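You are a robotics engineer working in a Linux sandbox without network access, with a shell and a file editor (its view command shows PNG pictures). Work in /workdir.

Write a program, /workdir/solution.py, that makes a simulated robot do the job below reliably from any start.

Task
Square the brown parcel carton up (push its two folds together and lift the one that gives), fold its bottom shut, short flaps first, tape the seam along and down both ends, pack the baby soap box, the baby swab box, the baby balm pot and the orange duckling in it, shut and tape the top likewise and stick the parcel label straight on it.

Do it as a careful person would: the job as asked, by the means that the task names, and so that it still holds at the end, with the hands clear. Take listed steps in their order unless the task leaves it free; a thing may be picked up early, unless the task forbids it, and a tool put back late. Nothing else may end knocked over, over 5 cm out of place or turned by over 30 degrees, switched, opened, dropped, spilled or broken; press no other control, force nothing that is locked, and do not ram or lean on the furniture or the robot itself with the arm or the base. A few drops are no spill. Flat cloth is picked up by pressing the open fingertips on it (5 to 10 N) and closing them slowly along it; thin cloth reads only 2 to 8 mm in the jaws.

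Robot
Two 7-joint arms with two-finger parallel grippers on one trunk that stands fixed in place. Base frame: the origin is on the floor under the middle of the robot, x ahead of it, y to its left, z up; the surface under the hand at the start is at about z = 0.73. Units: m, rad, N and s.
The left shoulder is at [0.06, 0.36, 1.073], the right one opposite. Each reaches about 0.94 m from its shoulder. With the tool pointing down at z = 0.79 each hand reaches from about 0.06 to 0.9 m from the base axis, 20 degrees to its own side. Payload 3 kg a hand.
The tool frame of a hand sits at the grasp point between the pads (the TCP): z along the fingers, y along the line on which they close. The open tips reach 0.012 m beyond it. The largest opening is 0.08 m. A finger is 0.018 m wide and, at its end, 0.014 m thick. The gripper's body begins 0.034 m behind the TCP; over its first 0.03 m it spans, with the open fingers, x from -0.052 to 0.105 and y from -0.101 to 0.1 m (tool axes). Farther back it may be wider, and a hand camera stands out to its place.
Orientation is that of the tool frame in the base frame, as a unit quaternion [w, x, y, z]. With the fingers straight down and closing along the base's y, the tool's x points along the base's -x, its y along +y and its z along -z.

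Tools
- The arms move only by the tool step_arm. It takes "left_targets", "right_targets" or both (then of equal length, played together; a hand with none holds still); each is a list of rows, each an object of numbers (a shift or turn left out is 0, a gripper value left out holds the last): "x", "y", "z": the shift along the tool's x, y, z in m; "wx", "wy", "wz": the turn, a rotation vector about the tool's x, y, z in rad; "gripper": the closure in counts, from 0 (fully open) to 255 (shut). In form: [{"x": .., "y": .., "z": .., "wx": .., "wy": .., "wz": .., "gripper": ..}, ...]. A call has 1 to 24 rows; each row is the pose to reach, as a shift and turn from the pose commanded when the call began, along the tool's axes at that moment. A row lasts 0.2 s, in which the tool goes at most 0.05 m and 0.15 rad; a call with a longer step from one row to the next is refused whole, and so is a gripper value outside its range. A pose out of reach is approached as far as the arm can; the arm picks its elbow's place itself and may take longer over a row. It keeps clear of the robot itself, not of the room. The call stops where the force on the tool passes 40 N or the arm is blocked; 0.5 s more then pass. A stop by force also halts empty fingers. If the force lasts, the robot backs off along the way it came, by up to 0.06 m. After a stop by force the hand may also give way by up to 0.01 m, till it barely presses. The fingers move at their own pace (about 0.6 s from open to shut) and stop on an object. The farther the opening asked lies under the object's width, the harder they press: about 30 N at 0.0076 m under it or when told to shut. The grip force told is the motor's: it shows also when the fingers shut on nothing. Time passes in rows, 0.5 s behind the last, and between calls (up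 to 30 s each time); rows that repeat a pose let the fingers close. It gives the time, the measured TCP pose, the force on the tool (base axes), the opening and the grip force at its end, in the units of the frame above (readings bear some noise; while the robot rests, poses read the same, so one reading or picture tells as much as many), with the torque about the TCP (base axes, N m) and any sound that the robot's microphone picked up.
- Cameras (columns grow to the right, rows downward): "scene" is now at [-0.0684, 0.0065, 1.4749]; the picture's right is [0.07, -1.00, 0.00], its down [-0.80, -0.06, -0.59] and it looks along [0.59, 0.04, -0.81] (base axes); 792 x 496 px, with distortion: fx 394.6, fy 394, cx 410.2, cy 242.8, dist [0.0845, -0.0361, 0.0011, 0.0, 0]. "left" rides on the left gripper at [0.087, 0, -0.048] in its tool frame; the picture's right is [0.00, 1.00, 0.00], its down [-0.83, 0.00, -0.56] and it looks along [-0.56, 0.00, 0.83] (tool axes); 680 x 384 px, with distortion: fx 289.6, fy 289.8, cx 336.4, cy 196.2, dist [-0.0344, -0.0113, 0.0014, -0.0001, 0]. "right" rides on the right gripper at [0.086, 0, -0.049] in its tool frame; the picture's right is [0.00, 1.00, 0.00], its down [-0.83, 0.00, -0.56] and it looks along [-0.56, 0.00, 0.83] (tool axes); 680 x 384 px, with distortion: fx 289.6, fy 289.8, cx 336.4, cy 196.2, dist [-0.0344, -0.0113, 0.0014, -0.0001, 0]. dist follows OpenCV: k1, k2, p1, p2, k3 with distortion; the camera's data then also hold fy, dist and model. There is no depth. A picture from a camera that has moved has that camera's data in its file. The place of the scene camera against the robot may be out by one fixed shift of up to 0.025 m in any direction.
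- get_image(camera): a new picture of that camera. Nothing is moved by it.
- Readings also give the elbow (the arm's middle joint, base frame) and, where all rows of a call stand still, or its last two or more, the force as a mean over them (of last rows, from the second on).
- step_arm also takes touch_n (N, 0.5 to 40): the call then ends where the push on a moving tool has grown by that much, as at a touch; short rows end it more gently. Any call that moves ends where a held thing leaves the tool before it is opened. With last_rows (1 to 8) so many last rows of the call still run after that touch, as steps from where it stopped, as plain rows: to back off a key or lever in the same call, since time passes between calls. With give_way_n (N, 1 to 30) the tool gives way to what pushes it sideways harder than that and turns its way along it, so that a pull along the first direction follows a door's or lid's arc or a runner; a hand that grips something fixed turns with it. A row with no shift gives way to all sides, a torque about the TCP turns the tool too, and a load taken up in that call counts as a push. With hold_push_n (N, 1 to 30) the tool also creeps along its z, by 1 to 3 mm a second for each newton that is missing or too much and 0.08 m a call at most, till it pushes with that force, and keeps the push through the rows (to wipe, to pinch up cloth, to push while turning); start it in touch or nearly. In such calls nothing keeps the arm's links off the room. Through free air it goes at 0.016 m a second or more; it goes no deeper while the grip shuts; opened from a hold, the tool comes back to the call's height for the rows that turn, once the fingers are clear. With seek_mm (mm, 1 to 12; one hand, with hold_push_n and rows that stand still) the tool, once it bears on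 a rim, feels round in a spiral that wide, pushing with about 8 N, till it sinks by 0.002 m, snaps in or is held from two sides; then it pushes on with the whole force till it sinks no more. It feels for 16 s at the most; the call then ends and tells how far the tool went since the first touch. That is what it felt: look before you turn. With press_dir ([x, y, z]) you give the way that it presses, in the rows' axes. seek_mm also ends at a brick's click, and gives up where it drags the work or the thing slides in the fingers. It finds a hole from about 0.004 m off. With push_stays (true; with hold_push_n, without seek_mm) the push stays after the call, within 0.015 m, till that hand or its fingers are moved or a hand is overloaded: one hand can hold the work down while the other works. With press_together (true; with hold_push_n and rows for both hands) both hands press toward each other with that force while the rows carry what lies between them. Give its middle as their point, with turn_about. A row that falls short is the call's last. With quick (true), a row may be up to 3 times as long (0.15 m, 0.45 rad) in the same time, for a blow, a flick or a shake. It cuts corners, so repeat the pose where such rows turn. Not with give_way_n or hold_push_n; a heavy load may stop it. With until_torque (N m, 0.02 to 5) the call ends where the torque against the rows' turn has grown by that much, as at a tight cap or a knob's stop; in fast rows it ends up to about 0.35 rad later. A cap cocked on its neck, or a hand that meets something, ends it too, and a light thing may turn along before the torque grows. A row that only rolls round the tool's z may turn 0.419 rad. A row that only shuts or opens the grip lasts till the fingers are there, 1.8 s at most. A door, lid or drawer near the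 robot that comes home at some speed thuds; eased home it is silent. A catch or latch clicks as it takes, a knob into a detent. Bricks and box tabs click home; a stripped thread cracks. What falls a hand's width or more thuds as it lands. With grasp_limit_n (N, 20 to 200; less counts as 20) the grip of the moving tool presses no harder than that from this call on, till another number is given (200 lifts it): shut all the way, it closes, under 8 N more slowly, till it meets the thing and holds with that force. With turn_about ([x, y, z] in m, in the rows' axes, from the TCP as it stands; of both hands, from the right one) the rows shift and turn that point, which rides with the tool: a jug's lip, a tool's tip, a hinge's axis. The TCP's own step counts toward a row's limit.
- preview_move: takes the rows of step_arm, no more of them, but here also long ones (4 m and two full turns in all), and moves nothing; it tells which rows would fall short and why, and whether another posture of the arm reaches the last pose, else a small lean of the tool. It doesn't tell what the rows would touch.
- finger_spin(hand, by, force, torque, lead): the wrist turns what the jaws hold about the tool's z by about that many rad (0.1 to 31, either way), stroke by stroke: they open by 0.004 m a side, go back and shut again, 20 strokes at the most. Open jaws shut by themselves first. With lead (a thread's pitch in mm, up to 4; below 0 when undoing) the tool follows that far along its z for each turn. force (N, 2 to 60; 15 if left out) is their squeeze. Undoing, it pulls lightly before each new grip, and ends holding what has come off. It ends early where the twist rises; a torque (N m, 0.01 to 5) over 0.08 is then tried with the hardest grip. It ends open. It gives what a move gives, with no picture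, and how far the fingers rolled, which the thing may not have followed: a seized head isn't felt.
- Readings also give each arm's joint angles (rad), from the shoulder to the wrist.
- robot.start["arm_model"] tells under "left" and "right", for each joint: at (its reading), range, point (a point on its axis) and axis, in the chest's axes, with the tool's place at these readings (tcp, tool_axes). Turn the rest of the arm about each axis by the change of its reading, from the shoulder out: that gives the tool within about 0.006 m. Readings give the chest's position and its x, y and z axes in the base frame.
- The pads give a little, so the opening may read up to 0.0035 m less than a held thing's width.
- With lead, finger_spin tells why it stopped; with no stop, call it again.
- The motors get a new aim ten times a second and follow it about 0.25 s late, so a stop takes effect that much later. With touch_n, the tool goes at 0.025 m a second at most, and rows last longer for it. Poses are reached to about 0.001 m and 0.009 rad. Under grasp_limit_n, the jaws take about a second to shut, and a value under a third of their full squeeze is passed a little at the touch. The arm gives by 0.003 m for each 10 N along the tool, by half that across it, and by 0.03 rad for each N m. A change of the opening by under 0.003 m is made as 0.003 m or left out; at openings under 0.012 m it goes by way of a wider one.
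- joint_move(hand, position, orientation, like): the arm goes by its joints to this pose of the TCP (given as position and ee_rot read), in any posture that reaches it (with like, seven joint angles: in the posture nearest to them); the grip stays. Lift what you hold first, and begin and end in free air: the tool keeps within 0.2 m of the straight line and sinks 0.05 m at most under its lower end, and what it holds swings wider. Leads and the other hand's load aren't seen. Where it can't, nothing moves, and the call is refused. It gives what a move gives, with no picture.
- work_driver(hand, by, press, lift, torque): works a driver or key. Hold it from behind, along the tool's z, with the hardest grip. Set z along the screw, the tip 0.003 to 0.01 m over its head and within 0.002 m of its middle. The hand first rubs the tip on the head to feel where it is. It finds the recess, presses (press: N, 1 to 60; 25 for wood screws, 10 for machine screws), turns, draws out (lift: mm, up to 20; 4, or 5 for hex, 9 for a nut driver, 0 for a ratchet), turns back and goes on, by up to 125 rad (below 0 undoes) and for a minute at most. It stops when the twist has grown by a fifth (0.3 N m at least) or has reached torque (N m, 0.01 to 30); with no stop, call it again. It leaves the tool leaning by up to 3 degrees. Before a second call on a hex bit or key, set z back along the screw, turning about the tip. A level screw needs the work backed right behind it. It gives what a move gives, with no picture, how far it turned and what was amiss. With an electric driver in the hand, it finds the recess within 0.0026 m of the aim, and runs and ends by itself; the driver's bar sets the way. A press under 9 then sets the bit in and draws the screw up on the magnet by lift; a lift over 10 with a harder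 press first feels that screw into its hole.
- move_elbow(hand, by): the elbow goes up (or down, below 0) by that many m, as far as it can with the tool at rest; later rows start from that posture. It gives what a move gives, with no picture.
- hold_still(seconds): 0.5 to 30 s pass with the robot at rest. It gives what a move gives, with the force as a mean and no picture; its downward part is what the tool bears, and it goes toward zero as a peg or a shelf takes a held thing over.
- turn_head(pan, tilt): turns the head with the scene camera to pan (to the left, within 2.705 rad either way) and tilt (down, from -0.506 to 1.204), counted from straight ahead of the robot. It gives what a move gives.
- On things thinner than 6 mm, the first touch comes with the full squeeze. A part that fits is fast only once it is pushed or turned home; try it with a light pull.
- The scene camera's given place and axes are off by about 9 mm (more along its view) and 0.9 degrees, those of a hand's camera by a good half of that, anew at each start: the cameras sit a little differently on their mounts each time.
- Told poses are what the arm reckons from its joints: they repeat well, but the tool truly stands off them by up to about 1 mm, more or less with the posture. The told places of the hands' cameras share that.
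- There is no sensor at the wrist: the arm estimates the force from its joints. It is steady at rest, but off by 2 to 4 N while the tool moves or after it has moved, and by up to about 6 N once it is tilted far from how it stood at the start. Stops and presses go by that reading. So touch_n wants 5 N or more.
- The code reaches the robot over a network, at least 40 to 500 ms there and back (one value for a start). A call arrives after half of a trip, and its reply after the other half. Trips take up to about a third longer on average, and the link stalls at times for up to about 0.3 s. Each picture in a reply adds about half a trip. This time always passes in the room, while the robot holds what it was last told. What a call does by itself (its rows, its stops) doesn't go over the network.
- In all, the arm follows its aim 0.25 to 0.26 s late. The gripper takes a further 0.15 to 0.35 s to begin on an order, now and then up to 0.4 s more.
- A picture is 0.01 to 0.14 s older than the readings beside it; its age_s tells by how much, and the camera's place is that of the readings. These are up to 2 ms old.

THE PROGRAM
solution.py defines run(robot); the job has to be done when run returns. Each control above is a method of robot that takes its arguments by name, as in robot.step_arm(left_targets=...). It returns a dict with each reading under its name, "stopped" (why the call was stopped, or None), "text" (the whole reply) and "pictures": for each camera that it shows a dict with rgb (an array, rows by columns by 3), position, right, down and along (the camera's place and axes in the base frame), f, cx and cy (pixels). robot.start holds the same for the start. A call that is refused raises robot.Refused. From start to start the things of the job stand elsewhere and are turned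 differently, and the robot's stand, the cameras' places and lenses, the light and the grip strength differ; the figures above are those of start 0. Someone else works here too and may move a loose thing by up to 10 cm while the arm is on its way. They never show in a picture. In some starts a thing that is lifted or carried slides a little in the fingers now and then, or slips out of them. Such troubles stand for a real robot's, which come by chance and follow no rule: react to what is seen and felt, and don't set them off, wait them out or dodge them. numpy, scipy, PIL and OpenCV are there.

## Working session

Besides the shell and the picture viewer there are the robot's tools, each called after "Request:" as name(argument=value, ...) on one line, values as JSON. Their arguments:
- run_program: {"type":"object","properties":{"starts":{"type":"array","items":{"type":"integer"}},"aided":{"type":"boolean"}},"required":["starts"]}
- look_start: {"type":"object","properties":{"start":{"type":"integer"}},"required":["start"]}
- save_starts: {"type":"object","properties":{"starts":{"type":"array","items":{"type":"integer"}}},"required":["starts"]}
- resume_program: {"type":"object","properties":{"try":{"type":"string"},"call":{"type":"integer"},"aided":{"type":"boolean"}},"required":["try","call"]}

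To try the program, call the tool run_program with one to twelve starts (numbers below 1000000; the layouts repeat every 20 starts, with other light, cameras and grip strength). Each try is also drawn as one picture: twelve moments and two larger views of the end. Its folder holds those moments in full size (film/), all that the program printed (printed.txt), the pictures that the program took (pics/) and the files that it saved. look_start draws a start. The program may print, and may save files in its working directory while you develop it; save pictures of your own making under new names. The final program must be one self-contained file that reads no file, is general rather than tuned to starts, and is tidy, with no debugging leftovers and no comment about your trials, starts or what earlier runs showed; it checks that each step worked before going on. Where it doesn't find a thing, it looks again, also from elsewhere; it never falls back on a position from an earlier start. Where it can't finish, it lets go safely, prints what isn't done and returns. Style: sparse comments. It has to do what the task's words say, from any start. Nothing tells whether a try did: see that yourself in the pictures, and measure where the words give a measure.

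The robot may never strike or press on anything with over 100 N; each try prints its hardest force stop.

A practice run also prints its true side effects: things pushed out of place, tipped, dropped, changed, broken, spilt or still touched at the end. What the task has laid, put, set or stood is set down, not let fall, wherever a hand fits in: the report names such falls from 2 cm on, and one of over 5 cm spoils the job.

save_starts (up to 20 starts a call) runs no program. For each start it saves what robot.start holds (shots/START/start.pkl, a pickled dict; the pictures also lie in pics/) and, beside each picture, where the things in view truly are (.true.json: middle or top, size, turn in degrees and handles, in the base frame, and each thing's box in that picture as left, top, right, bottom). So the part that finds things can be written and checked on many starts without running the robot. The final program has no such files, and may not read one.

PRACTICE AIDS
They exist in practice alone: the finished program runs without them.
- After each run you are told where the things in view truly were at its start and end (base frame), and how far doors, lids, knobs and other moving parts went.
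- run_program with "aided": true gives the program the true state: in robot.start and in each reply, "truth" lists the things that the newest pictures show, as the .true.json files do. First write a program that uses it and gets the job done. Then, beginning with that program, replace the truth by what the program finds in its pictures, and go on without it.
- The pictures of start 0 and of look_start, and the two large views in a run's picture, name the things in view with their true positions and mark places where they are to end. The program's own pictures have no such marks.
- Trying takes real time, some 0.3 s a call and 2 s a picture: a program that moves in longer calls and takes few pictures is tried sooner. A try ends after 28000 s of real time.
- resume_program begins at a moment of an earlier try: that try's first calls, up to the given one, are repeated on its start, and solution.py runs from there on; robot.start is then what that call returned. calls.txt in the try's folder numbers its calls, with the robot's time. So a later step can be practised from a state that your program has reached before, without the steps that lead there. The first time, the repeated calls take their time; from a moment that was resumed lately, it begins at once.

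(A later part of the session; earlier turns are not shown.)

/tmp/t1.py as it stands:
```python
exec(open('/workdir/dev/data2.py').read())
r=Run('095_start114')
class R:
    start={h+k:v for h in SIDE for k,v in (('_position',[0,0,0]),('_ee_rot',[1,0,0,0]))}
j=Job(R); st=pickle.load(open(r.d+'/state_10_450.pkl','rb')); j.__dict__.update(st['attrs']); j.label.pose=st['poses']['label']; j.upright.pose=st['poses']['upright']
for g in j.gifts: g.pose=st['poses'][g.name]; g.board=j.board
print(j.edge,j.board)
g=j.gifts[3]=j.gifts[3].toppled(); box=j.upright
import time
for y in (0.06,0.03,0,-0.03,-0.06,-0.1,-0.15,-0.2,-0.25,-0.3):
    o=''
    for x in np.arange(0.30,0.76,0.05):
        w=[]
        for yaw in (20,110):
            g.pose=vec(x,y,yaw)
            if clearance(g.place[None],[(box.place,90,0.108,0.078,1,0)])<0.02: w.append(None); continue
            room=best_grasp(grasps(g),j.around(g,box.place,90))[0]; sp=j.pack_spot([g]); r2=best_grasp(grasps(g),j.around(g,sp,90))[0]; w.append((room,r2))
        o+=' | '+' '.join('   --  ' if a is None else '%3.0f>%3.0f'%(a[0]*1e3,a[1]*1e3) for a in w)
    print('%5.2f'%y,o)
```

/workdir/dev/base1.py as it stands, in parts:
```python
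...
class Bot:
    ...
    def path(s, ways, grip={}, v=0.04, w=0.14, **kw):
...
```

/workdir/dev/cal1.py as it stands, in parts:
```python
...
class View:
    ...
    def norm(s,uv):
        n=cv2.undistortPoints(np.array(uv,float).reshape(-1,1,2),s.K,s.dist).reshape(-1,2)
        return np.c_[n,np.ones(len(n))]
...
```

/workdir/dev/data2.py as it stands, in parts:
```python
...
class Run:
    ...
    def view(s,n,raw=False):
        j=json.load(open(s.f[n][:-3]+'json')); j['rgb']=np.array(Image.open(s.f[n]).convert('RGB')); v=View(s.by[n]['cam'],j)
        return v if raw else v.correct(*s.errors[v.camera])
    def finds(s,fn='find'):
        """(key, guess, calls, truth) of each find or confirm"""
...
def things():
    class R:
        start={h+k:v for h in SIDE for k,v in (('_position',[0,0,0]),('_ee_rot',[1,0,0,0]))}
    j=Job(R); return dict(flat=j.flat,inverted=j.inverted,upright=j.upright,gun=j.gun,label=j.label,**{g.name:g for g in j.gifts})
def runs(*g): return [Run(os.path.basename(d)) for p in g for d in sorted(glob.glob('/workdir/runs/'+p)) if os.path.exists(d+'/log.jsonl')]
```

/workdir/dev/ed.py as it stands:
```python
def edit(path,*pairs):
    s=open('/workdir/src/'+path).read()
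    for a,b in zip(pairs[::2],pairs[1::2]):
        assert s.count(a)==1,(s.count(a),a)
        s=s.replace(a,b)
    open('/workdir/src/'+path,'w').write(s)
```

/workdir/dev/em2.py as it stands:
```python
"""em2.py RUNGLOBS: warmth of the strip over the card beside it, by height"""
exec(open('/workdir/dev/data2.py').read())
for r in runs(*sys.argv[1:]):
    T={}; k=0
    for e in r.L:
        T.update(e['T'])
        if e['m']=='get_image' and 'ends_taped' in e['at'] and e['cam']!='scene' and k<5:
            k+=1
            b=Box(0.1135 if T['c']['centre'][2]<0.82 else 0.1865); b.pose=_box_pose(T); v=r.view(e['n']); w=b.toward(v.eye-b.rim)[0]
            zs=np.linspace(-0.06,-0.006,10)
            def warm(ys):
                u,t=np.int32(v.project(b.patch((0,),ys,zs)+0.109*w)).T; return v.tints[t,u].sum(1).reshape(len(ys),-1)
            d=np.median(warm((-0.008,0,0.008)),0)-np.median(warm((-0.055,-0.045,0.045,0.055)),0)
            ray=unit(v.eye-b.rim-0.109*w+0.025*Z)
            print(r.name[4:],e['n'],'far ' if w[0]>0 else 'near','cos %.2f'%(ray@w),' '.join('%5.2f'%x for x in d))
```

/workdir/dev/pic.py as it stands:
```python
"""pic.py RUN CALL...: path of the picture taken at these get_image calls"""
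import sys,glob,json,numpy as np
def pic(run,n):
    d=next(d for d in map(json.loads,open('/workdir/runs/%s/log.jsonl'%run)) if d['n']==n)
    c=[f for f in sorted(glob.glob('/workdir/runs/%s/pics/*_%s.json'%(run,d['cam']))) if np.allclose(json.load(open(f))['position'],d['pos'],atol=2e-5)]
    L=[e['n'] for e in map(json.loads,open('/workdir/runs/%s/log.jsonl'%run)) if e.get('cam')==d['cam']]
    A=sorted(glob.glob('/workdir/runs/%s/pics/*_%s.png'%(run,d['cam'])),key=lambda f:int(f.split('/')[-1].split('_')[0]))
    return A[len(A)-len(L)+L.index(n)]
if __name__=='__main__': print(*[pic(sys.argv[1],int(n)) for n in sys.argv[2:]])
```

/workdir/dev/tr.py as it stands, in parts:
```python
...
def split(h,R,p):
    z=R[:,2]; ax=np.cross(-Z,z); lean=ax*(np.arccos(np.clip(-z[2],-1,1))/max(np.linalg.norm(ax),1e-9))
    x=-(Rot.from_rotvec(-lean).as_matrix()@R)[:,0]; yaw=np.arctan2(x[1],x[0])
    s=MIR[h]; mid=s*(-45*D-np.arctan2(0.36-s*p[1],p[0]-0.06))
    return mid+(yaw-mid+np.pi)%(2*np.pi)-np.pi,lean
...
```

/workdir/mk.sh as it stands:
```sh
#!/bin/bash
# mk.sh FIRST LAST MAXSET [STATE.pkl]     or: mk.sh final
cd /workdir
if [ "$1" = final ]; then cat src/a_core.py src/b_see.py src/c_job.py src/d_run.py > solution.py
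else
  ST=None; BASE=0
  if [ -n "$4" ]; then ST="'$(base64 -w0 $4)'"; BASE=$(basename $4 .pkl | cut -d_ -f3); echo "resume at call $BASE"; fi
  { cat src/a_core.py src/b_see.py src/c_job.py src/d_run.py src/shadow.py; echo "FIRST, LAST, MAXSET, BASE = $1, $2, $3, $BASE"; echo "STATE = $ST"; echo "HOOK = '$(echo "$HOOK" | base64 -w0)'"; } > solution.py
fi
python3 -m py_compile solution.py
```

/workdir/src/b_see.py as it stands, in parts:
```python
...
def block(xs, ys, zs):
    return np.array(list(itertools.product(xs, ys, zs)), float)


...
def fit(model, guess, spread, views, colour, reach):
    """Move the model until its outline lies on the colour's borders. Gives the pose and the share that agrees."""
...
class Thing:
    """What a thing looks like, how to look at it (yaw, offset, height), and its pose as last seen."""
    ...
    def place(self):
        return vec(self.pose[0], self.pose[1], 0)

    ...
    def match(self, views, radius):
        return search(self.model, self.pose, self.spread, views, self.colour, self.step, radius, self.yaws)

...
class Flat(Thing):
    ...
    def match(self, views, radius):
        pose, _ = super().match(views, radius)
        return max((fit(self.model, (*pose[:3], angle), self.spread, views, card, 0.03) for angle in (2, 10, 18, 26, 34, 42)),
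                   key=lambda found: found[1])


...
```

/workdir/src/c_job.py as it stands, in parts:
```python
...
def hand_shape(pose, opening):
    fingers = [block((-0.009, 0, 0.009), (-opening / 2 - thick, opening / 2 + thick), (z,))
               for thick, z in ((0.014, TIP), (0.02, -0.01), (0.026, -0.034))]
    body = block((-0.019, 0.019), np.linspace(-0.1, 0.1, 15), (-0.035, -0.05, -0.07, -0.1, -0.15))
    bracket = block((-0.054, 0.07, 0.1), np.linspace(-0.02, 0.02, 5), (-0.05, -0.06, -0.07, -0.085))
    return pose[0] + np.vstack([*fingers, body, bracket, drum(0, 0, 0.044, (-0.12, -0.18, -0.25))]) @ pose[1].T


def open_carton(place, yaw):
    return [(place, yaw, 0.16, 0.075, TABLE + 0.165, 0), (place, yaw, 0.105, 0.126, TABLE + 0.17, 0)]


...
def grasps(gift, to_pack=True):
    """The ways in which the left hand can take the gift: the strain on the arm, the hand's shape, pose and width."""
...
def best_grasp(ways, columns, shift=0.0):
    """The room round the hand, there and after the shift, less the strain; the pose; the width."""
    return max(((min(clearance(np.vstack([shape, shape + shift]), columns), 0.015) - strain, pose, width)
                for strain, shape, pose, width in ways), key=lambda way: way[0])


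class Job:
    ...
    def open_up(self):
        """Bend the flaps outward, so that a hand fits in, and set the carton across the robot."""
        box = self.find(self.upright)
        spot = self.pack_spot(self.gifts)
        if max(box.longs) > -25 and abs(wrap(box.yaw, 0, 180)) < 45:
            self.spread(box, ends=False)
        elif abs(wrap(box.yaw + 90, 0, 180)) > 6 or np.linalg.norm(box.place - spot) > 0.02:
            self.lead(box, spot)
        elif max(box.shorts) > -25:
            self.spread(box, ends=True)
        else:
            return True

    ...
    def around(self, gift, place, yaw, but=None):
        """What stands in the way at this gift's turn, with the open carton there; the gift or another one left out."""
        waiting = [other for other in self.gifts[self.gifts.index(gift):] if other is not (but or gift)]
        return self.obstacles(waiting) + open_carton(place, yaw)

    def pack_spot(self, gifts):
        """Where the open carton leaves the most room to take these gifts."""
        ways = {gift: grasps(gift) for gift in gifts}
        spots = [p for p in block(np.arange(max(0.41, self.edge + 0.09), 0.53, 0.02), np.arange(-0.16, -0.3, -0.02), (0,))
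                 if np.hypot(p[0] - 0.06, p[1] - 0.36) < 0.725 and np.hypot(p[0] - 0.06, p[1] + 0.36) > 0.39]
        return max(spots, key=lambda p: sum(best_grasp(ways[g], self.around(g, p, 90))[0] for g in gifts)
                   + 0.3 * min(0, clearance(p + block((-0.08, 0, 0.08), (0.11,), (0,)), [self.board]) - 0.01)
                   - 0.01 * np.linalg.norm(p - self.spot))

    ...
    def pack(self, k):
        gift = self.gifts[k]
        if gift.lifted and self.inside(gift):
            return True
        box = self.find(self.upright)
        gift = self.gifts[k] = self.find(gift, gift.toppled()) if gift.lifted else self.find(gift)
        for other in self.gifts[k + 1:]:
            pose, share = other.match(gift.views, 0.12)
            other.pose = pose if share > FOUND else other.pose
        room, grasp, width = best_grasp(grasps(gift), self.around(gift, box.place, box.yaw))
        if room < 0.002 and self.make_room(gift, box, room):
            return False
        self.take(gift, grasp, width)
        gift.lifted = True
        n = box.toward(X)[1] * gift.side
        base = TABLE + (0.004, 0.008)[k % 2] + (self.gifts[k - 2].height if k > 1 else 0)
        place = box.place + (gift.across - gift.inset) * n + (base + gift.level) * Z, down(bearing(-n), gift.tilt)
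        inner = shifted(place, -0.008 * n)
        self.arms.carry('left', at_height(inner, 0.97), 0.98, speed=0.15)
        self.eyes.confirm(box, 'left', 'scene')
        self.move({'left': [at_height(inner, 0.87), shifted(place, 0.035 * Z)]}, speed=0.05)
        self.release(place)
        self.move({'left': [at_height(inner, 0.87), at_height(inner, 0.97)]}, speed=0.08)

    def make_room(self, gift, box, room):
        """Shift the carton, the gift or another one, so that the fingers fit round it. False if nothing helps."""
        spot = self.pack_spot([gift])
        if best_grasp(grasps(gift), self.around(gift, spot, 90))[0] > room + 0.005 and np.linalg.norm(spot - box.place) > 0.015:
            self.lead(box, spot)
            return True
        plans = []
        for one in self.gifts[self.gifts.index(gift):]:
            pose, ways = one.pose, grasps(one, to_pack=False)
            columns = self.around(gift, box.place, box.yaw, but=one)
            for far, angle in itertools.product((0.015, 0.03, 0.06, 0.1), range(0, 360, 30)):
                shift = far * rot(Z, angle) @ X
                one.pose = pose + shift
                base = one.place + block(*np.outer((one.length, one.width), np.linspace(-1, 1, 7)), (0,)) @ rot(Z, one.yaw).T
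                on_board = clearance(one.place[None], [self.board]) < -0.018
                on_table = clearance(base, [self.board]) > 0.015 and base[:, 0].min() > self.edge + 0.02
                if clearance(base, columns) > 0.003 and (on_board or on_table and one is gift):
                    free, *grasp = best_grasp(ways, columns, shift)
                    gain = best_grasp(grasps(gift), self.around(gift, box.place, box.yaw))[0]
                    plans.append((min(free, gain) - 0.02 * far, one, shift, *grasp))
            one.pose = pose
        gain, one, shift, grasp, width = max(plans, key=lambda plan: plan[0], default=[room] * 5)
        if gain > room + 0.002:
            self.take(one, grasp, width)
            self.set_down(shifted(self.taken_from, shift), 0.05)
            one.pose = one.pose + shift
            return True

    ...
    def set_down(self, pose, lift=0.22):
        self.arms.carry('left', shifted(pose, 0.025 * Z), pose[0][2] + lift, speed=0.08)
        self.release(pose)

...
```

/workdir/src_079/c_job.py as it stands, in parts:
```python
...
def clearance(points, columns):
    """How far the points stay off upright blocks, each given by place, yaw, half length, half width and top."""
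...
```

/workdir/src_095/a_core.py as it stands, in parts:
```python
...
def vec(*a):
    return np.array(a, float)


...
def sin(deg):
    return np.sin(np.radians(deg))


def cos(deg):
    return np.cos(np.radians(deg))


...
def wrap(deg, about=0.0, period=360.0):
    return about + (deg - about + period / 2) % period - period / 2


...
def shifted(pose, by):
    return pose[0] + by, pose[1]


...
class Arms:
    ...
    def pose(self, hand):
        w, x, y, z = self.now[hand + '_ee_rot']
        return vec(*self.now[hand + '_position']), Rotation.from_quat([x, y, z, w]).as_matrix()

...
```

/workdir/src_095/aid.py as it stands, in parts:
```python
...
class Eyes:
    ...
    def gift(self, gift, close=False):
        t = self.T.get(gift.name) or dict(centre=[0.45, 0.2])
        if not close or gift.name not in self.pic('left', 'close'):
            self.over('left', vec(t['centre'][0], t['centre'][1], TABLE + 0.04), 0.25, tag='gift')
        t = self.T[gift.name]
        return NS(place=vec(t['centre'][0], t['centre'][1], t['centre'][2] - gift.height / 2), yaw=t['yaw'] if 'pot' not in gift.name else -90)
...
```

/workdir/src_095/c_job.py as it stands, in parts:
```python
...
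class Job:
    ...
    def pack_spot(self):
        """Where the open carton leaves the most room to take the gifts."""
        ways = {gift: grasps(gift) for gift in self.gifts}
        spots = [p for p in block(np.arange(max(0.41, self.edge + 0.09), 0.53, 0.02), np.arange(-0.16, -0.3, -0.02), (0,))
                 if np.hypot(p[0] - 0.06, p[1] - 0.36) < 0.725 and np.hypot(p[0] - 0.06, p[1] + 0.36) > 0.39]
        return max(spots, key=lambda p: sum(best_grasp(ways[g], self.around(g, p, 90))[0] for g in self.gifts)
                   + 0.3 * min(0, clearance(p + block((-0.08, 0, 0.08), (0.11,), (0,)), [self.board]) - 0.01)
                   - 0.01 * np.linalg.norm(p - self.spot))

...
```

```bash
cd /workdir && python3 - <<'E'
import sys; sys.path.insert(0,'dev')
from ed import edit
edit('c_job.py',
'''        spot = self.pack_spot(self.gifts)
''','''        self.pack_spot = self.roomiest()
''',
'''        elif abs(wrap(box.yaw + 90, 0, 180)) > 6 or np.linalg.norm(box.place - spot) > 0.02:
            self.lead(box, spot)
''','''        elif abs(wrap(box.yaw + 90, 0, 180)) > 6 or np.linalg.norm(box.place - self.pack_spot) > 0.02:
            self.lead(box, self.pack_spot)
''',
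'''    def pack_spot(self, gifts):
        """Where the open carton leaves the most room to take these gifts."""
        ways = {gift: grasps(gift) for gift in gifts}
''','''    def roomiest(self):
        """Where the open carton leaves the most room to take the gifts."""
        ways = {gift: grasps(gift) for gift in self.gifts}
''',
'[0] for g in gifts)','[0] for g in self.gifts)',
'''        room, grasp, width = best_grasp(grasps(gift), self.around(gift, box.place, box.yaw))
        if room < 0.002 and self.make_room(gift, box, room):
            return False
''','''        astray = np.linalg.norm(box.place - self.pack_spot) > 0.03 or abs(wrap(box.yaw + 90, 0, 180)) > 15
        home = (self.pack_spot, 90) if astray else (box.place, box.yaw)
        room, grasp, width = best_grasp(grasps(gift), self.around(gift, *home))
        if room < 0.002 and (self.uncover(gift, box) or self.make_room(gift, box, home, room)):
            return False
        if astray:
            return self.lead(box, self.pack_spot)
''',
'''    def make_room(self, gift, box, room):
        """Shift the carton, the gift or another one, so that the fingers fit round it. False if nothing helps."""
        spot = self.pack_spot([gift])
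        if best_grasp(grasps(gift), self.around(gift, spot, 90))[0] > room + 0.005 and np.linalg.norm(spot - box.place) > 0.015:
            self.lead(box, spot)
            return True
        plans = []
''','''    def uncover(self, gift, box):
        """Lead the carton away if it keeps the hand from the gift."""
        ways = grasps(gift, to_pack=False)

        def room(place):
            return best_grasp(ways, open_carton(place, 90))[0]

        spots = block(np.arange(max(0.41, self.edge + 0.09), 0.63, 0.02), np.arange(-0.16, -0.39, -0.02), (0,))
        spot = max(spots, key=lambda p: room(p) - 0.02 * np.linalg.norm(p - box.place))
        if room(box.place) < min(0.002, room(spot) - 0.005):
            self.lead(box, spot)
            return True

    def make_room(self, gift, box, home, room):
        """Shift the gift or another one, so that the fingers fit round it with the carton at home."""
        plans = []
''',
'''itertools.product((0.015, 0.03, 0.06, 0.1), range(0, 360, 30))''','''itertools.product((0.015, 0.03, 0.06, 0.1, 0.15, 0.2), range(0, 360, 30))''',
'''                    gain = best_grasp(grasps(gift), self.around(gift, box.place, box.yaw))[0]
''','''                    gain = best_grasp(grasps(gift), self.around(gift, *home))[0]
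''',
'self.set_down(shifted(self.taken_from, shift), 0.05)','self.set_down(shifted(self.taken_from, shift), 0.07)',
'''    """The room round the hand, there and after the shift, less the strain; the pose; the width."""
    return max(((min(clearance(np.vstack([shape, shape + shift]), columns), 0.015) - strain, pose, width)
''','''    """The room round the hand, there and on through the shift, less the strain; the pose; the width."""
    stops = np.array([0 * Z, shift / 2 + 0.07 * Z, shift + 0 * Z])[:, None]
    return max(((min(clearance(np.vstack(shape + stops), columns), 0.015) - strain, pose, width)
''')
E
grep -n "pack_spot" dev/*.py | head; python3 - <<'E'
import re
s=open('/tmp/t1.py').read()
s=s[:s.index('import time')]+'''
import time
j.pack_spot=box.place.copy(); home=box.pose.copy()
class Done(Exception): pass
def lead(b,spot): b.pose[:2]=spot[:2]; log.append('L')
def take(one,grasp,width):
    if clearance(hand_shape(grasp, width + 0.012), open_carton(box.place, box.yaw)) < -0.005: log.append('!'); raise Done
    j.taken_from=grasp; log.append('t')
j.lead,j.take,j.set_down=lead,take,lambda *a:log.append('s')
j.find=lambda *f:f[0]; j.inside=lambda g:False
def carry(*a,**k): raise Done
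j.arms.carry=carry
for y in (0.06,0.03,0,-0.03,-0.06,-0.1,-0.15,-0.2,-0.25,-0.3):
    o=''
    for x in np.arange(0.36,0.76,0.05):
        o+=' |'
        for yaw in (20,110):
            g.pose=vec(x,y,yaw); box.pose=home.copy(); log=[]
            if clearance(g.place[None],[(box.place,90,0.108,0.078,1,0)])>0.02:
                try:
                    for i in range(6): j.pack(3)
                except Done: pass
            o+=' %-7s'%''.join(log)
    print('%5.2f'%y,o,flush=True)
'''
open('/tmp/t1.py','w').write(s)
E
time python3 /tmp/t1.py
```

```text
dev/e1.py:207:    def pack_spot(self):
0.336 (array([0.509, 0.274, 0.   ]), 46.329063415527344, 0.09627343606948852, 0.10561627042293548, 0.738, 0)
 0.06  | LtsLt   tst     | LtsLt   tst     | LtsLt   tst     | LtsLt   tst     | t       tst     | t       tst     | t       t       | t       t      
 0.03  | LtsLt   LtsLt   | LtsLt   LtsLt   | LtsLt   LtsLt   | LtsLt   LtsLt   | LtsLt   LtsLt   | t       LtsLt   | t       tst     | t       tst    
 0.00  | LtsLt   LtsLt   | LtsLt   LtsLt   | LtsLt   LtsLt   | LtsLt   LtsLt   | LtsLt   LtsLt   | tst     LtsLt   | t       tst     | t       tst    
-0.03  | LtsLt   LtstsLt | LtsLt   LtsLt   | LtsLt   LtsLt   | LtsLt   LtsLt   | LtsLt   LtsLt   | LtsLt   LtsLt   | tst     LtsLt   | tst     tst    
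-0.06  | LtsLt   LtsLt   |                 |                 |                 |                 | LtsLt   LtsLt   | tst     LtsLt   | tst     tst    
-0.10  | LtsLtsLt LtstsLt |                 |                 |                 |                 | LtsLt   LtsLt   | tst     LtsLt   | Lt      tst    
-0.15  | LtsLtsLt LtstsLt |                 |                 |                 |                 | LtsLt   LtsLt   | LtsLt   LtsLt   | Lt      Lt     
-0.20  | LtsLtsLt LtsLtsLt |                 |                 |                 |                 | LtsLt   LtstsLt | LtsLt   LtsLt   | Lt      Lt     
-0.25  | LtststsLt LtsLtsLt |                 |                 |                 |                 | LtsLt   L!      | Ltst    LtsLt   | Lt      Lt     
-0.30  | LtstsLt LtststsLt | LtsLt   LtsLLt  | LtstsLt L!      | L!      L!      | L!      L!      | LtsLt   LtsLt   | tsLt    LtsLt   | Lt      Lt     
real	1m22.954s
user	1m21.111s
sys	0m0.156s
```

```bash
cd /workdir && HOOK='job.pack_spot=vec(0.47,-0.16,0); job.gifts[3].lifted=True; job.gifts[3].pose=vec(0.44,0.279,154)' ./mk.sh 10 11 4 runs/095_start114/state_10_450.pkl
```

```text
resume at call 450
```

Request:
resume_program(try="095_start114", call=450, aided=true)

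```text
start 114: the program ran to its end; ended at 1222 s after 179 calls; force stops 0; side effects: none; picture: runs/097_start114/film.png
truly, at the start (base frame, m): brown parcel carton middle [0.563, -0.013, 0.732], turned 9.0 degrees; baby soap box middle [0.516, 0.205, 0.754], turned 130.0 degrees; brown parcel carton inside top [0.571, -0.062, 0.808], turned 9.0 degrees; baby swab box middle [0.5, 0.343, 0.759], turned 140.0 degrees; baby balm pot middle [0.577, 0.269, 0.758], turned 46.0 degrees; orange duckling middle [0.439, 0.28, 0.761], turned -24.0 degrees; parcel label middle [0.734, 0.281, 0.805], turned -68.0 degrees; gift board middle [0.506, 0.275, 0.734], turned 46.0 degrees; brown parcel carton back bottom flap middle [0.726, -0.081, 0.741], turned to 0.0 degrees (shut 90.0, open 0.0); brown parcel carton front bottom flap middle [0.578, -0.106, 0.732], turned to 0.0 degrees (shut 90.0, open 0.0); brown parcel carton left bottom flap middle [0.548, -0.107, 0.738], turned to 0.0 degrees (shut 90.0, open 0.0); brown parcel carton back wall middle [0.711, 0.011, 0.741], turned to 178.0 degrees (shut 90.0, open 0.0); brown parcel carton left wall middle [0.533, -0.018, 0.738], turned to 2.0 degrees (shut 90.0, open 0.0); brown parcel carton left top flap middle [0.518, 0.07, 0.738], turned to 0.0 degrees (shut 90.0, open 0.0); parcel leaflet middle [0.937, -0.151, 0.863], turned -96.0 degrees; brown parcel carton front top flap middle [0.547, 0.079, 0.732], turned to 0.0 degrees (shut 90.0, open 0.0)
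truly, at the end (base frame, m): brown parcel carton middle [0.553, -0.167, 0.787], turned -92.0 degrees; baby soap box middle [0.451, -0.165, 0.749], turned 178.0 degrees; baby swab box middle [0.522, -0.167, 0.758], turned -92.0 degrees; baby balm pot middle [0.452, -0.164, 0.785], turned 38.0 degrees; orange duckling middle [0.517, -0.171, 0.793], turned -2.0 degrees; parcel label middle [0.734, 0.281, 0.805], turned -68.0 degrees; brown parcel carton back top flap middle [0.429, -0.163, 0.867], turned to 50.9 degrees (shut 90.0, open 0.0); brown parcel carton left top flap middle [0.479, -0.096, 0.841], turned to 86.8 degrees (shut 90.0, open 0.0); brown parcel carton front top flap middle [0.526, -0.166, 0.87], turned to 45.0 degrees (shut 90.0, open 0.0); brown parcel carton right top flap middle [0.473, -0.233, 0.841], turned to 87.2 degrees (shut 90.0, open 0.0); brown parcel carton back wall middle [0.4, -0.161, 0.787], turned to 90.3 degrees (shut 90.0, open 0.0); brown parcel carton left wall middle [0.481, -0.058, 0.787], turned to 89.7 degrees (shut 90.0, open 0.0); brown parcel carton right wall middle [0.472, -0.271, 0.787], turned to 89.7 degrees (shut 90.0, open 0.0); brown parcel carton right bottom flap middle [0.473, -0.233, 0.735], turned to 89.7 degrees (shut 90.0, open 0.0)
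truly, parts that move: brown parcel carton back bottom flap turns from 90 (shut) to 0 (open) degrees: 0 at the start, -22.7 to 90.3 on the way, 90 at the end; brown parcel carton front bottom flap turns from 90 (shut) to 0 (open) degrees: 0 at the start, -0.6 to 90.3 on the way, 90 at the end; brown parcel carton left bottom flap turns from 90 (shut) to 0 (open) degrees: 0 at the start, 0 to 113.6 on the way, 89.7 at the end; brown parcel carton back wall turns from 90 (shut) to 0 (open) degrees: 178 at the start, 45 to 178 on the way, 90.3 at the end; brown parcel carton left wall turns from 90 (shut) to 0 (open) degrees: 2 at the start, 2 to 135 on the way, 89.7 at the end; brown parcel carton left top flap turns from 90 (shut) to 0 (open) degrees: 0 at the start, -80.3 to 111.3 on the way, 86.8 at the end; brown parcel carton front top flap turns from 90 (shut) to 0 (open) degrees: 0 at the start, -80 to 90.3 on the way, 45 at the end; brown parcel carton back top flap turns from 90 (shut) to 0 (open) degrees: 0 at the start, -80.3 to 90.3 on the way, 50.9 at the end
done 11 call 629 t=1222
```

```bash
cd /workdir && cut -c1-150 runs/097_start114/full.txt; ./mk.sh 12 14 4 runs/095_start102/state_12_614.pkl
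```

```text
== 10 pack the orange duckling call 450 t=885
  459 find carton 0.471 -0.163 270 90 -46 -41 -45 -41 err 1 -2 1 -1 -2 2 -2 2 share 0.80
  479 find duckling 0.595 -0.058 110 err -1 0 3 tilt 119 share 0.91
  483 confirm carton 0.471 -0.163 270 90 -46 -41 -45 -41 err 1 -2 1 -1 -2 2 -2 2
== 10 pack the orange duckling call 488 t=950
  501 find carton 0.465 -0.298 270 90 -42 -43 -44 -42 err 0 3 -0 -0 2 -2 -1 1 share 0.82
  505 find duckling 0.594 -0.059 109 err -2 -1 2 tilt 119 share 0.89
== 10 pack the orange duckling call 517 t=1002
  527 find carton 0.465 -0.298 270 90 -42 -42 -44 -42 err 0 2 -0 -0 1 -1 -0 1 share 0.83
  531 find duckling 0.670 0.071 108 err -2 -1 1 tilt 119 share 0.92
  535 confirm carton 0.465 -0.298 270 90 -42 -42 -44 -42 err 0 2 -0 -0 nan -1 -0 1
== 10 pack the orange duckling call 540 t=1044
  553 find carton 0.472 -0.165 270 90 -47 -38 -45 -41 err 2 -2 -0 -0 -4 3 -1 2 share 0.80
  557 find duckling 0.670 0.071 108 err -2 -1 1 tilt 119 share 0.91
  568 confirm carton 0.472 -0.165 270 90 -47 -38 -45 -41 err 2 -2 -0 -0 -4 3 -1 2
== 10 pack the orange duckling call 573 t=1103
== 11 fold the top shut call 577 t=1109
  583 find carton 0.472 -0.163 270 90 -45 -40 -45 -41 err 2 -1 -0 -0 -2 1 -1 2 share 0.82
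  589 confirm carton 0.472 -0.163 270 90 -45 -40 -45 -41 err 2 -1 -0 -0 -2 1 -1 2
== 11 fold the top shut call 593 t=1145
  600 find carton 0.472 -0.164 269 89 62 62 -44 -42 err 1 -1 0 -1 -0 -1 -1 1 share 0.84
  606 confirm carton 0.472 -0.164 269 89 62 62 -44 -42 err 1 -1 0 -1 -0 -1 -1 1
== 11 fold the top shut call 622 t=1207
  629 find carton 0.477 -0.165 268 89 83 79 50 46 err 1 -0 -0 -1 -3 -8 -1 1 share 0.84
resume at call 614
```

Request:
resume_program(try="095_start102", call=614, aided=true)

```text
start 102: the program ran to its end; ended at 1423 s after 114 calls; force stops 0; side effects: none; picture: runs/098_start102/film.png
truly, at the start (base frame, m): brown parcel carton middle [0.546, -0.271, 0.732], turned 28.0 degrees; baby soap box middle [0.502, 0.198, 0.754], turned 25.0 degrees; brown parcel carton inside top [0.57, -0.315, 0.808], turned 28.0 degrees; baby swab box middle [0.639, 0.177, 0.759], turned 35.0 degrees; baby balm pot middle [0.547, 0.122, 0.758], turned -59.0 degrees; orange duckling middle [0.594, 0.253, 0.761], turned -129.0 degrees; parcel label middle [0.81, 0.045, 0.805], turned -84.0 degrees; gift board middle [0.571, 0.189, 0.734], turned -59.0 degrees; brown parcel carton left wall middle [0.52, -0.285, 0.738], turned to 2.0 degrees (shut 90.0, open 0.0); brown parcel carton left top flap middle [0.477, -0.206, 0.738], turned to 0.0 degrees (shut 90.0, open 0.0); brown parcel carton front top flap middle [0.502, -0.189, 0.732], turned to 0.0 degrees (shut 90.0, open 0.0); brown parcel carton left bottom flap middle [0.562, -0.365, 0.738], turned to 0.0 degrees (shut 90.0, open 0.0); brown parcel carton front bottom flap middle [0.591, -0.354, 0.732], turned to 0.0 degrees (shut 90.0, open 0.0); brown parcel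 carton back wall middle [0.678, -0.2, 0.741], turned to 178.0 degrees (shut 90.0, open 0.0); brown parcel carton back top flap middle [0.634, -0.118, 0.741], turned to 0.0 degrees (shut 90.0, open 0.0); brown parcel carton right top flap middle [0.662, -0.107, 0.734], turned to -0.0 degrees (shut 90.0, open 0.0)
truly, at the end (base frame, m): brown parcel carton middle [0.462, -0.231, 0.787], turned 165.0 degrees; parcel label middle [0.488, -0.127, 0.845], turned -105.0 degrees; blue tape gun middle [0.585, -0.584, 0.759], turned -1.0 degrees
truly, parts that move: brown parcel carton left wall turns from 90 (shut) to 0 (open) degrees: 2 at the start, 2 to 135 on the way, 89.5 at the end; brown parcel carton left top flap turns from 90 (shut) to 0 (open) degrees: 0 at the start, -80.7 to 111.8 on the way, 89.9 at the end; brown parcel carton front top flap turns from 90 (shut) to 0 (open) degrees: 0 at the start, -79.2 to 90.3 on the way, 90.2 at the end; brown parcel carton left bottom flap turns from 90 (shut) to 0 (open) degrees: 0 at the start, 0 to 113 on the way, 89.7 at the end; brown parcel carton front bottom flap turns from 90 (shut) to 0 (open) degrees: 0 at the start, -1.2 to 90.3 on the way, 90 at the end; brown parcel carton back wall turns from 90 (shut) to 0 (open) degrees: 178 at the start, 45 to 178 on the way, 90.5 at the end; brown parcel carton back top flap turns from 90 (shut) to 0 (open) degrees: 0 at the start, -80 to 90.3 on the way, 90.2 at the end; brown parcel carton right top flap turns from 90 (shut) to 0 (open) degrees: -0 at the start, -80.8 to 113.5 on the way, 89.9 at the end
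done 14 call 728 t=1423
```

```bash
cd /workdir && cut -c1-140 runs/098_start102/full.txt; python3 dev/em2.py 098_start102; python3 dev/ez.py '095_start10[0357]' '095_start11[279]' 098_start102
```

```text
== 12 tape the top call 614 t=1216
  624 find carton 0.466 -0.173 210 92 90 89 82 94 err 1 -1 -0 2 -0 -1 -9 3 share 0.77
== 13 stick the label on call 638 t=1255
  643 find carton 0.466 -0.172 210 93 90 88 83 96 err 1 0 -0 2 -0 -2 -8 6 share 0.75
  649 confirm carton 0.466 -0.172 210 93 90 88 83 96 err 1 0 -0 2 -0 -2 -8 6
== 13 stick the label on call 653 t=1285
  662 find carton 0.488 -0.158 165 93 83 90 98 88 err 1 -1 -0 3 -7 -0 8 -3 share 0.79
  666 find label 0.811 0.045 6 err 1 -0 0 share 0.99
  671 confirm label 0.811 0.045 6 err 1 -0 0
  683 confirm carton 0.488 -0.158 165 93 83 90 98 88 err 1 -1 -0 3 nan -0 8 -3
== 13 stick the label on call 698 t=1378
  705 find carton 0.482 -0.157 165 93 82 90 96 86 err 1 -0 -0 3 -8 0 5 -5 share 0.77
== 14 put the tape gun back call 705 t=1390
  709 find gun 0.709 -0.660 0 err -1 0 0 share 0.99
  714 confirm gun 0.709 -0.660 0 err -1 0 0
== 14 put the tape gun back call 722 t=1414
  726 find gun 0.725 -0.637 -1 err 0 -0 0 share 0.98
start102 628 near cos 0.21  0.02  0.04  0.05  0.08  0.09  0.08  0.10  0.13  0.15  0.17
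start102 633 near cos 0.55  0.54  0.52  0.50  0.49  0.51  0.48  0.51  0.54  0.51  0.58
start102 638 far  cos 0.39  0.75  0.76  0.78  0.82  0.81  0.82  0.80  0.81  0.81  0.86
```

View /tmp/ez.png

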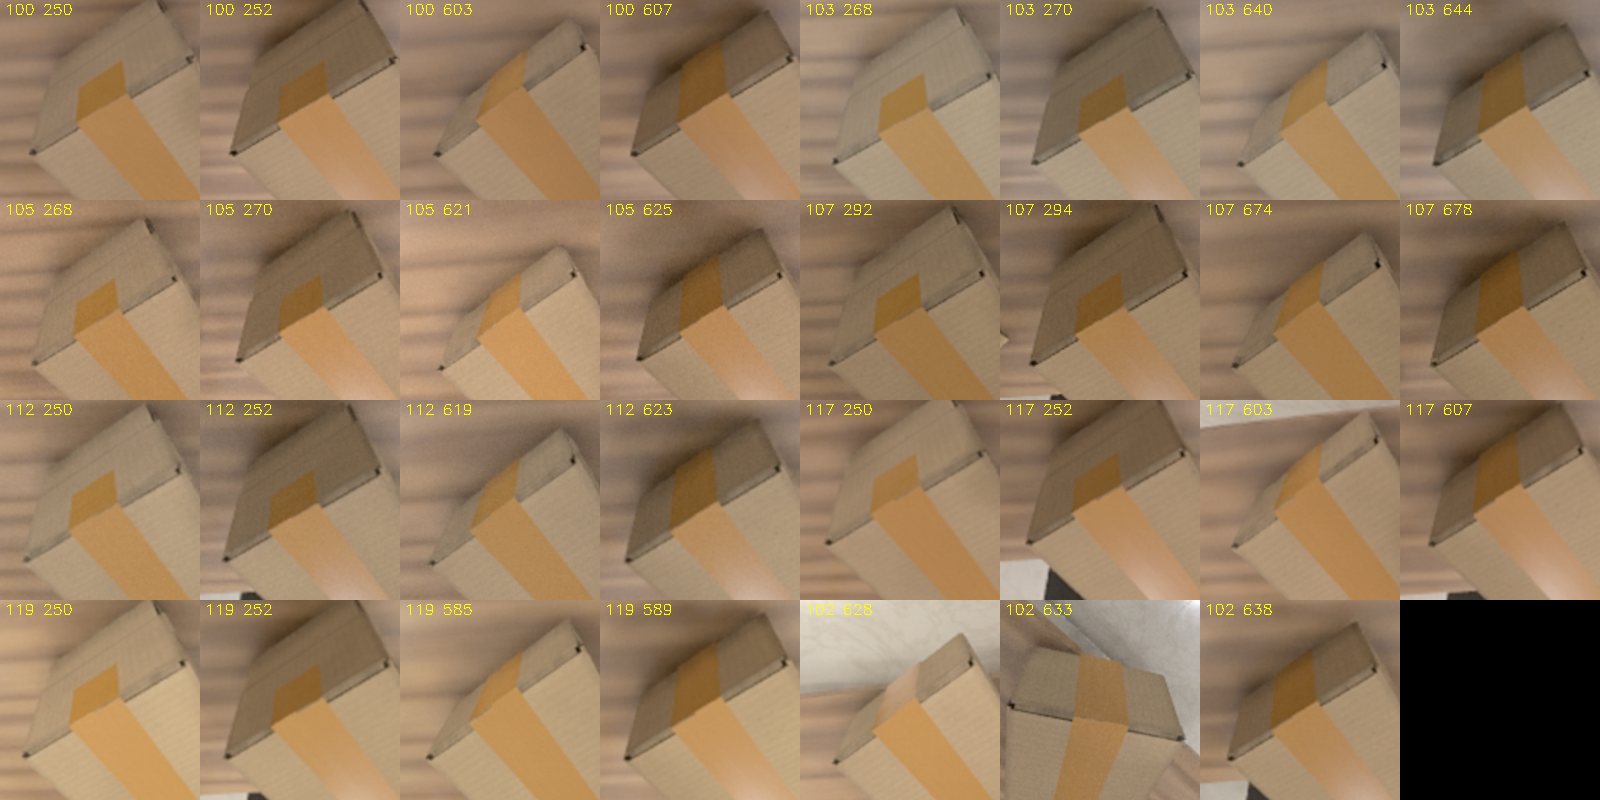

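```bash
cd /workdir && grep -B1 "  at " runs/095_start107/full.txt | cut -c1-150; cat dev/mt.py; cat > /tmp/c1.py <<'E'
exec(open('/workdir/dev/data2.py').read())
for r in runs(*sys.argv[1:]):
    Th=things(); o=[]
    for key,guess,calls,T in r.finds('confirm'):
        t=Th[key]; t.pose=vec(*guess); vs=[r.view(n) for n in calls]
        _,here=fit(t.model,t.pose,0.1*t.spread,vs,t.colour,0.008); pose,there=Thing.match(t,vs,0.12)
        each=[fit(t.model,t.pose,0.1*t.spread,[v],t.colour,0.008)[1] for v in vs]
        d=np.linalg.norm(pose[:2]-t.pose[:2])
        o.append('%d %s %.2f/%.2f d%.0f [%s]%s'%(calls[-1],key[:4],here,there,d*1e3,' '.join('%.1f'%e for e in each),' <<<' if there>here+0.1 and d>0.012 else ''))
    print(r.name,'scene',r.errors['scene'][0]*1e3); print('; '.join(o))
E
python3 /tmp/c1.py 095_start107 095_start100
```

```text
  39 confirm gun 0.646 -0.480 18 err -0 -2 -0
    at 39 step:1613 <lambda>:850 lay_gun:925 take_gun:932 confirm2:1587 confirm:760
--
  123 confirm carton 0.282 -0.165 1 23 err 0 0 -0 1
    at 123 step:1613 square:958 square_up:1030 confirm2:1587 confirm:760
--
  231 confirm gun 0.651 -0.660 0 err 0 0 0
    at 231 step:1613 seal:1262 take_gun:932 confirm2:1587 confirm:760
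--
  374 confirm carton 0.481 -0.170 -1 92 -2 1 -44 -44 err 0 -2 0 1 -1 1 0 -1
    at 374 step:1613 open_up:1144 lead:1184 confirm2:1587 confirm:760
--
  608 confirm gun 0.650 -0.661 -0 err 0 -2 -0
    at 608 step:1613 seal:1262 take_gun:932 confirm2:1587 confirm:760
"""mt.py RUNGLOBS: mount errors anew against the stored ones"""
exec(open('/workdir/dev/data2.py').read())
from multiprocessing import Pool
import time
np.set_printoptions(precision=0,suppress=True)
def one(name):
    r=Run(name); N=[e['n'] for e in r.L if e['m']=='get_image' and 'survey' in e['at']]
    if len(N)!=13: return ''
    t=time.process_time(); m=mount_errors([r.view(n,raw=True) for n in N]); t=time.process_time()-t
    return '%s dL %.1f dR %.1f scene old %s new %s t %.0f'%(name,*[abs(m[c]-r.errors[c][0]).max()*1e3 for c in SIDE],r.errors['scene'][0]*1e3,m['scene']*1e3,t)
with Pool(4) as p:
    for o in p.map(one,[r.name for r in runs(*sys.argv[1:])]): print(o)
095_start107 scene [-21.587 -12.96   22.226   9.938  16.302 -12.94 ]
39 gun 0.25/0.51 d45 [0.8 0.0] <<<; 50 gun 0.25/0.52 d46 [0.8 0.0] <<<; 77 flat 0.32/0.32 d5 [0.7 0.6 0.1]; 98 flat 0.14/0.17 d62 [0.7 0.0 0.0]; 123 flat 0.27/0.47 d15 [0.7 0.3] <<<; 138 flat 0.37/0.51 d13 [0.8 0.3] <<<; 168 inve 0.35/0.44 d70 [0.7 0.7 0.2]; 185 inve 0.46/0.46 d1 [0.6 0.6 0.2]; 212 inve 0.25/0.29 d1 [0.7 0.7 0.0]; 231 gun 0.25/0.50 d45 [0.8 0.0] <<<; 247 gun 0.26/0.49 d46 [0.8 0.0] <<<; 254 inve 0.31/0.34 d3 [0.7 0.0]; 304 inve 0.29/0.36 d14 [0.6 0.4 0.1]; 321 inve 0.37/0.40 d1 [0.6 0.7 0.1]; 339 inve 0.32/0.33 d4 [0.7 0.7 0.1]; 359 upri 0.49/0.52 d4 [0.8 0.9 0.1]; 374 upri 0.15/0.38 d40 [0.6 0.1] <<<; 386 upri 0.17/0.39 d23 [0.5 0.1] <<<; 404 upri 0.47/0.49 d2 [0.8 0.8 0.2]; 431 upri 0.32/0.30 d2 [0.6 0.1]; 462 upri 0.28/0.38 d4 [0.5 0.1]; 492 upri 0.34/0.35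 d2 [0.6 0.2]; 522 upri 0.29/0.35 d4 [0.5 0.1]; 543 upri 0.30/0.30 d2 [0.6 0.5 0.2]; 560 upri 0.39/0.38 d3 [0.7 0.6 0.1]; 589 upri 0.27/0.30 d6 [0.8 0.7 0.0]; 608 gun 0.26/0.51 d46 [0.8 0.0] <<<; 624 gun 0.26/0.51 d46 [0.8 0.0] <<<; 631 upri 0.32/0.33 d3 [0.6 0.1]; 691 upri 0.33/0.36 d13 [0.6 0.4 0.1]; 713 labe 0.36/0.36 d2 [0.7 0.0]; 725 upri 0.11/0.08 d65 [0.4 0.0]; 756 gun 0.26/0.50 d46 [0.8 0.0] <<<
095_start100 scene [  2.642 -15.495  -9.444   7.394   1.595   2.94 ]
39 gun 0.64/0.64 d3 [0.7 0.7]; 66 flat 0.54/0.63 d3 [0.6 0.5 0.6]; 87 flat 0.29/0.35 d7 [0.8 1.0 0.2]; 112 flat 0.81/0.84 d1 [0.8 0.9]; 142 inve 0.71/0.75 d4 [0.8 0.9 0.7]; 159 inve 0.57/0.57 d5 [0.5 0.7 0.6]; 186 inve 0.20/0.29 d1 [0.6 0.6 0.0]; 205 gun 0.54/0.52 d4 [0.7 0.8]; 212 inve 0.46/0.43 d5 [0.7 0.3]; 262 inve 0.56/0.53 d4 [0.5 0.6 0.6]; 279 inve 0.56/0.49 d7 [0.6 0.6 0.7]; 297 inve 0.71/0.77 d1 [0.8 0.7 0.8]; 317 upri 0.67/0.73 d2 [0.8 1.0 0.6]; 332 upri 0.74/0.70 d3 [0.8 0.8]; 350 upri 0.63/0.65 d5 [0.7 0.8 0.6]; 376 upri 0.54/0.67 d3 [0.5 0.5]; 407 upri 0.45/0.54 d2 [0.6 0.3]; 437 upri 0.56/0.59 d3 [0.6 0.4]; 467 upri 0.43/0.54 d3 [0.5 0.4]; 488 upri 0.57/0.64 d5 [0.5 0.5 0.6]; 505 upri 0.57/0.57 d3 [0.7 0.4 0.6]; 534 upri 0.21/0.23 d7 [0.7 0.6 0.1]; 553 gun 0.55/0.53 d4 [0.8 0.8]; 560 upri 0.35/0.44 d4 [0.6 0.2]; 621 upri 0.45/0.51 d4 [0.3 0.6 0.5]; 645 labe 0.64/0.64 d1 [0.7 0.6]; 657 upri 0.34/0.24 d41 [0.7 0.3]; 688 gun 0.54/0.52 d4 [0.8 0.8]
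```

```bash
cd /workdir && cat > /tmp/c2.py <<'E'
exec(open('/workdir/dev/data2.py').read())
from multiprocessing import Pool
from collections import defaultdict
def one(name):
    r=Run(name); Th=things(); o=[]; rng=np.random.default_rng(len(name))
    for key,guess,calls,T in r.finds('confirm'):
        if key not in Th: continue
        t=Th[key]; fn=r.by[calls[0]]['at']; prev=r.by[calls[0]-1]['at'].split('>')[-1].split(':')[0]
        vs=[r.view(n) for n in calls]; a=rng.uniform(0,360); sh=rng.uniform(0.025,0.09)*vec(cos(a),sin(a)); res=[]
        for views in (vs,[v for v in vs if v.camera!='scene']):
            for s in (0,1):
                t.pose=vec(*guess); t.pose[:2]+=s*sh
                _,here=fit(t.model,t.pose,0.1*t.spread,views,t.colour,0.008); pose,there=Thing.match(t,views,0.12)
                res.append(there>here+0.1 and np.linalg.norm(pose[:2]-t.pose[:2])>0.012)
        o.append((prev+' '+key[:4],res,name,calls[-1]))
    return o
S=defaultdict(list)
with Pool(4) as p:
    for o in p.map(one,[r.name for r in runs(*sys.argv[1:])]):
        for k,res,n,c in o:
            S[k].append(res)
            if res[2]: print('false hands',n,c,k)
for k,v in S.items(): print('%-20s n %3d  all: false %d caught %d   hands: false %d caught %d'%(k,len(v),*np.sum(v,0)))
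E
time python3 /tmp/c2.py '095_start10[0357]' '095_start11*' '090_*'
```

```text
false hands 095_start114 562 pack upri
false hands 090_start96 512 pack upri
false hands 090_start96 758 bring upri
take_gun gun         n  70  all: false 12 caught 69   hands: false 0 caught 70
fetch flat           n  16  all: false 0 caught 16   hands: false 0 caught 16
break_open flat      n  16  all: false 0 caught 15   hands: false 0 caught 14
square_up flat       n  18  all: false 4 caught 18   hands: false 0 caught 12
fold_shorts inve     n  16  all: false 0 caught 16   hands: false 0 caught 15
fold_longs inve      n  16  all: false 0 caught 16   hands: false 0 caught 16
bring inve           n  48  all: false 0 caught 48   hands: false 0 caught 48
tape inve            n  16  all: false 0 caught 16   hands: false 0 caught 16
flip inve            n  16  all: false 0 caught 15   hands: false 0 caught 16
spread upri          n  32  all: false 0 caught 32   hands: false 0 caught 32
lead upri            n  18  all: false 4 caught 18   hands: false 0 caught 15
pack upri            n  65  all: false 2 caught 64   hands: false 2 caught 64
fold_shorts upri     n  16  all: false 0 caught 15   hands: false 0 caught 16
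fold_longs upri      n  15  all: false 0 caught 15   hands: false 0 caught 15
bring upri           n  32  all: false 0 caught 30   hands: false 1 caught 30
tape upri            n  15  all: false 0 caught 15   hands: false 0 caught 15
lay_label labe       n  15  all: false 0 caught 15   hands: false 0 caught 15
lay_label upri       n  15  all: false 0 caught 11   hands: false 0 caught 11
real	2m46.435s
user	5m27.660s
sys	0m1.647s
```

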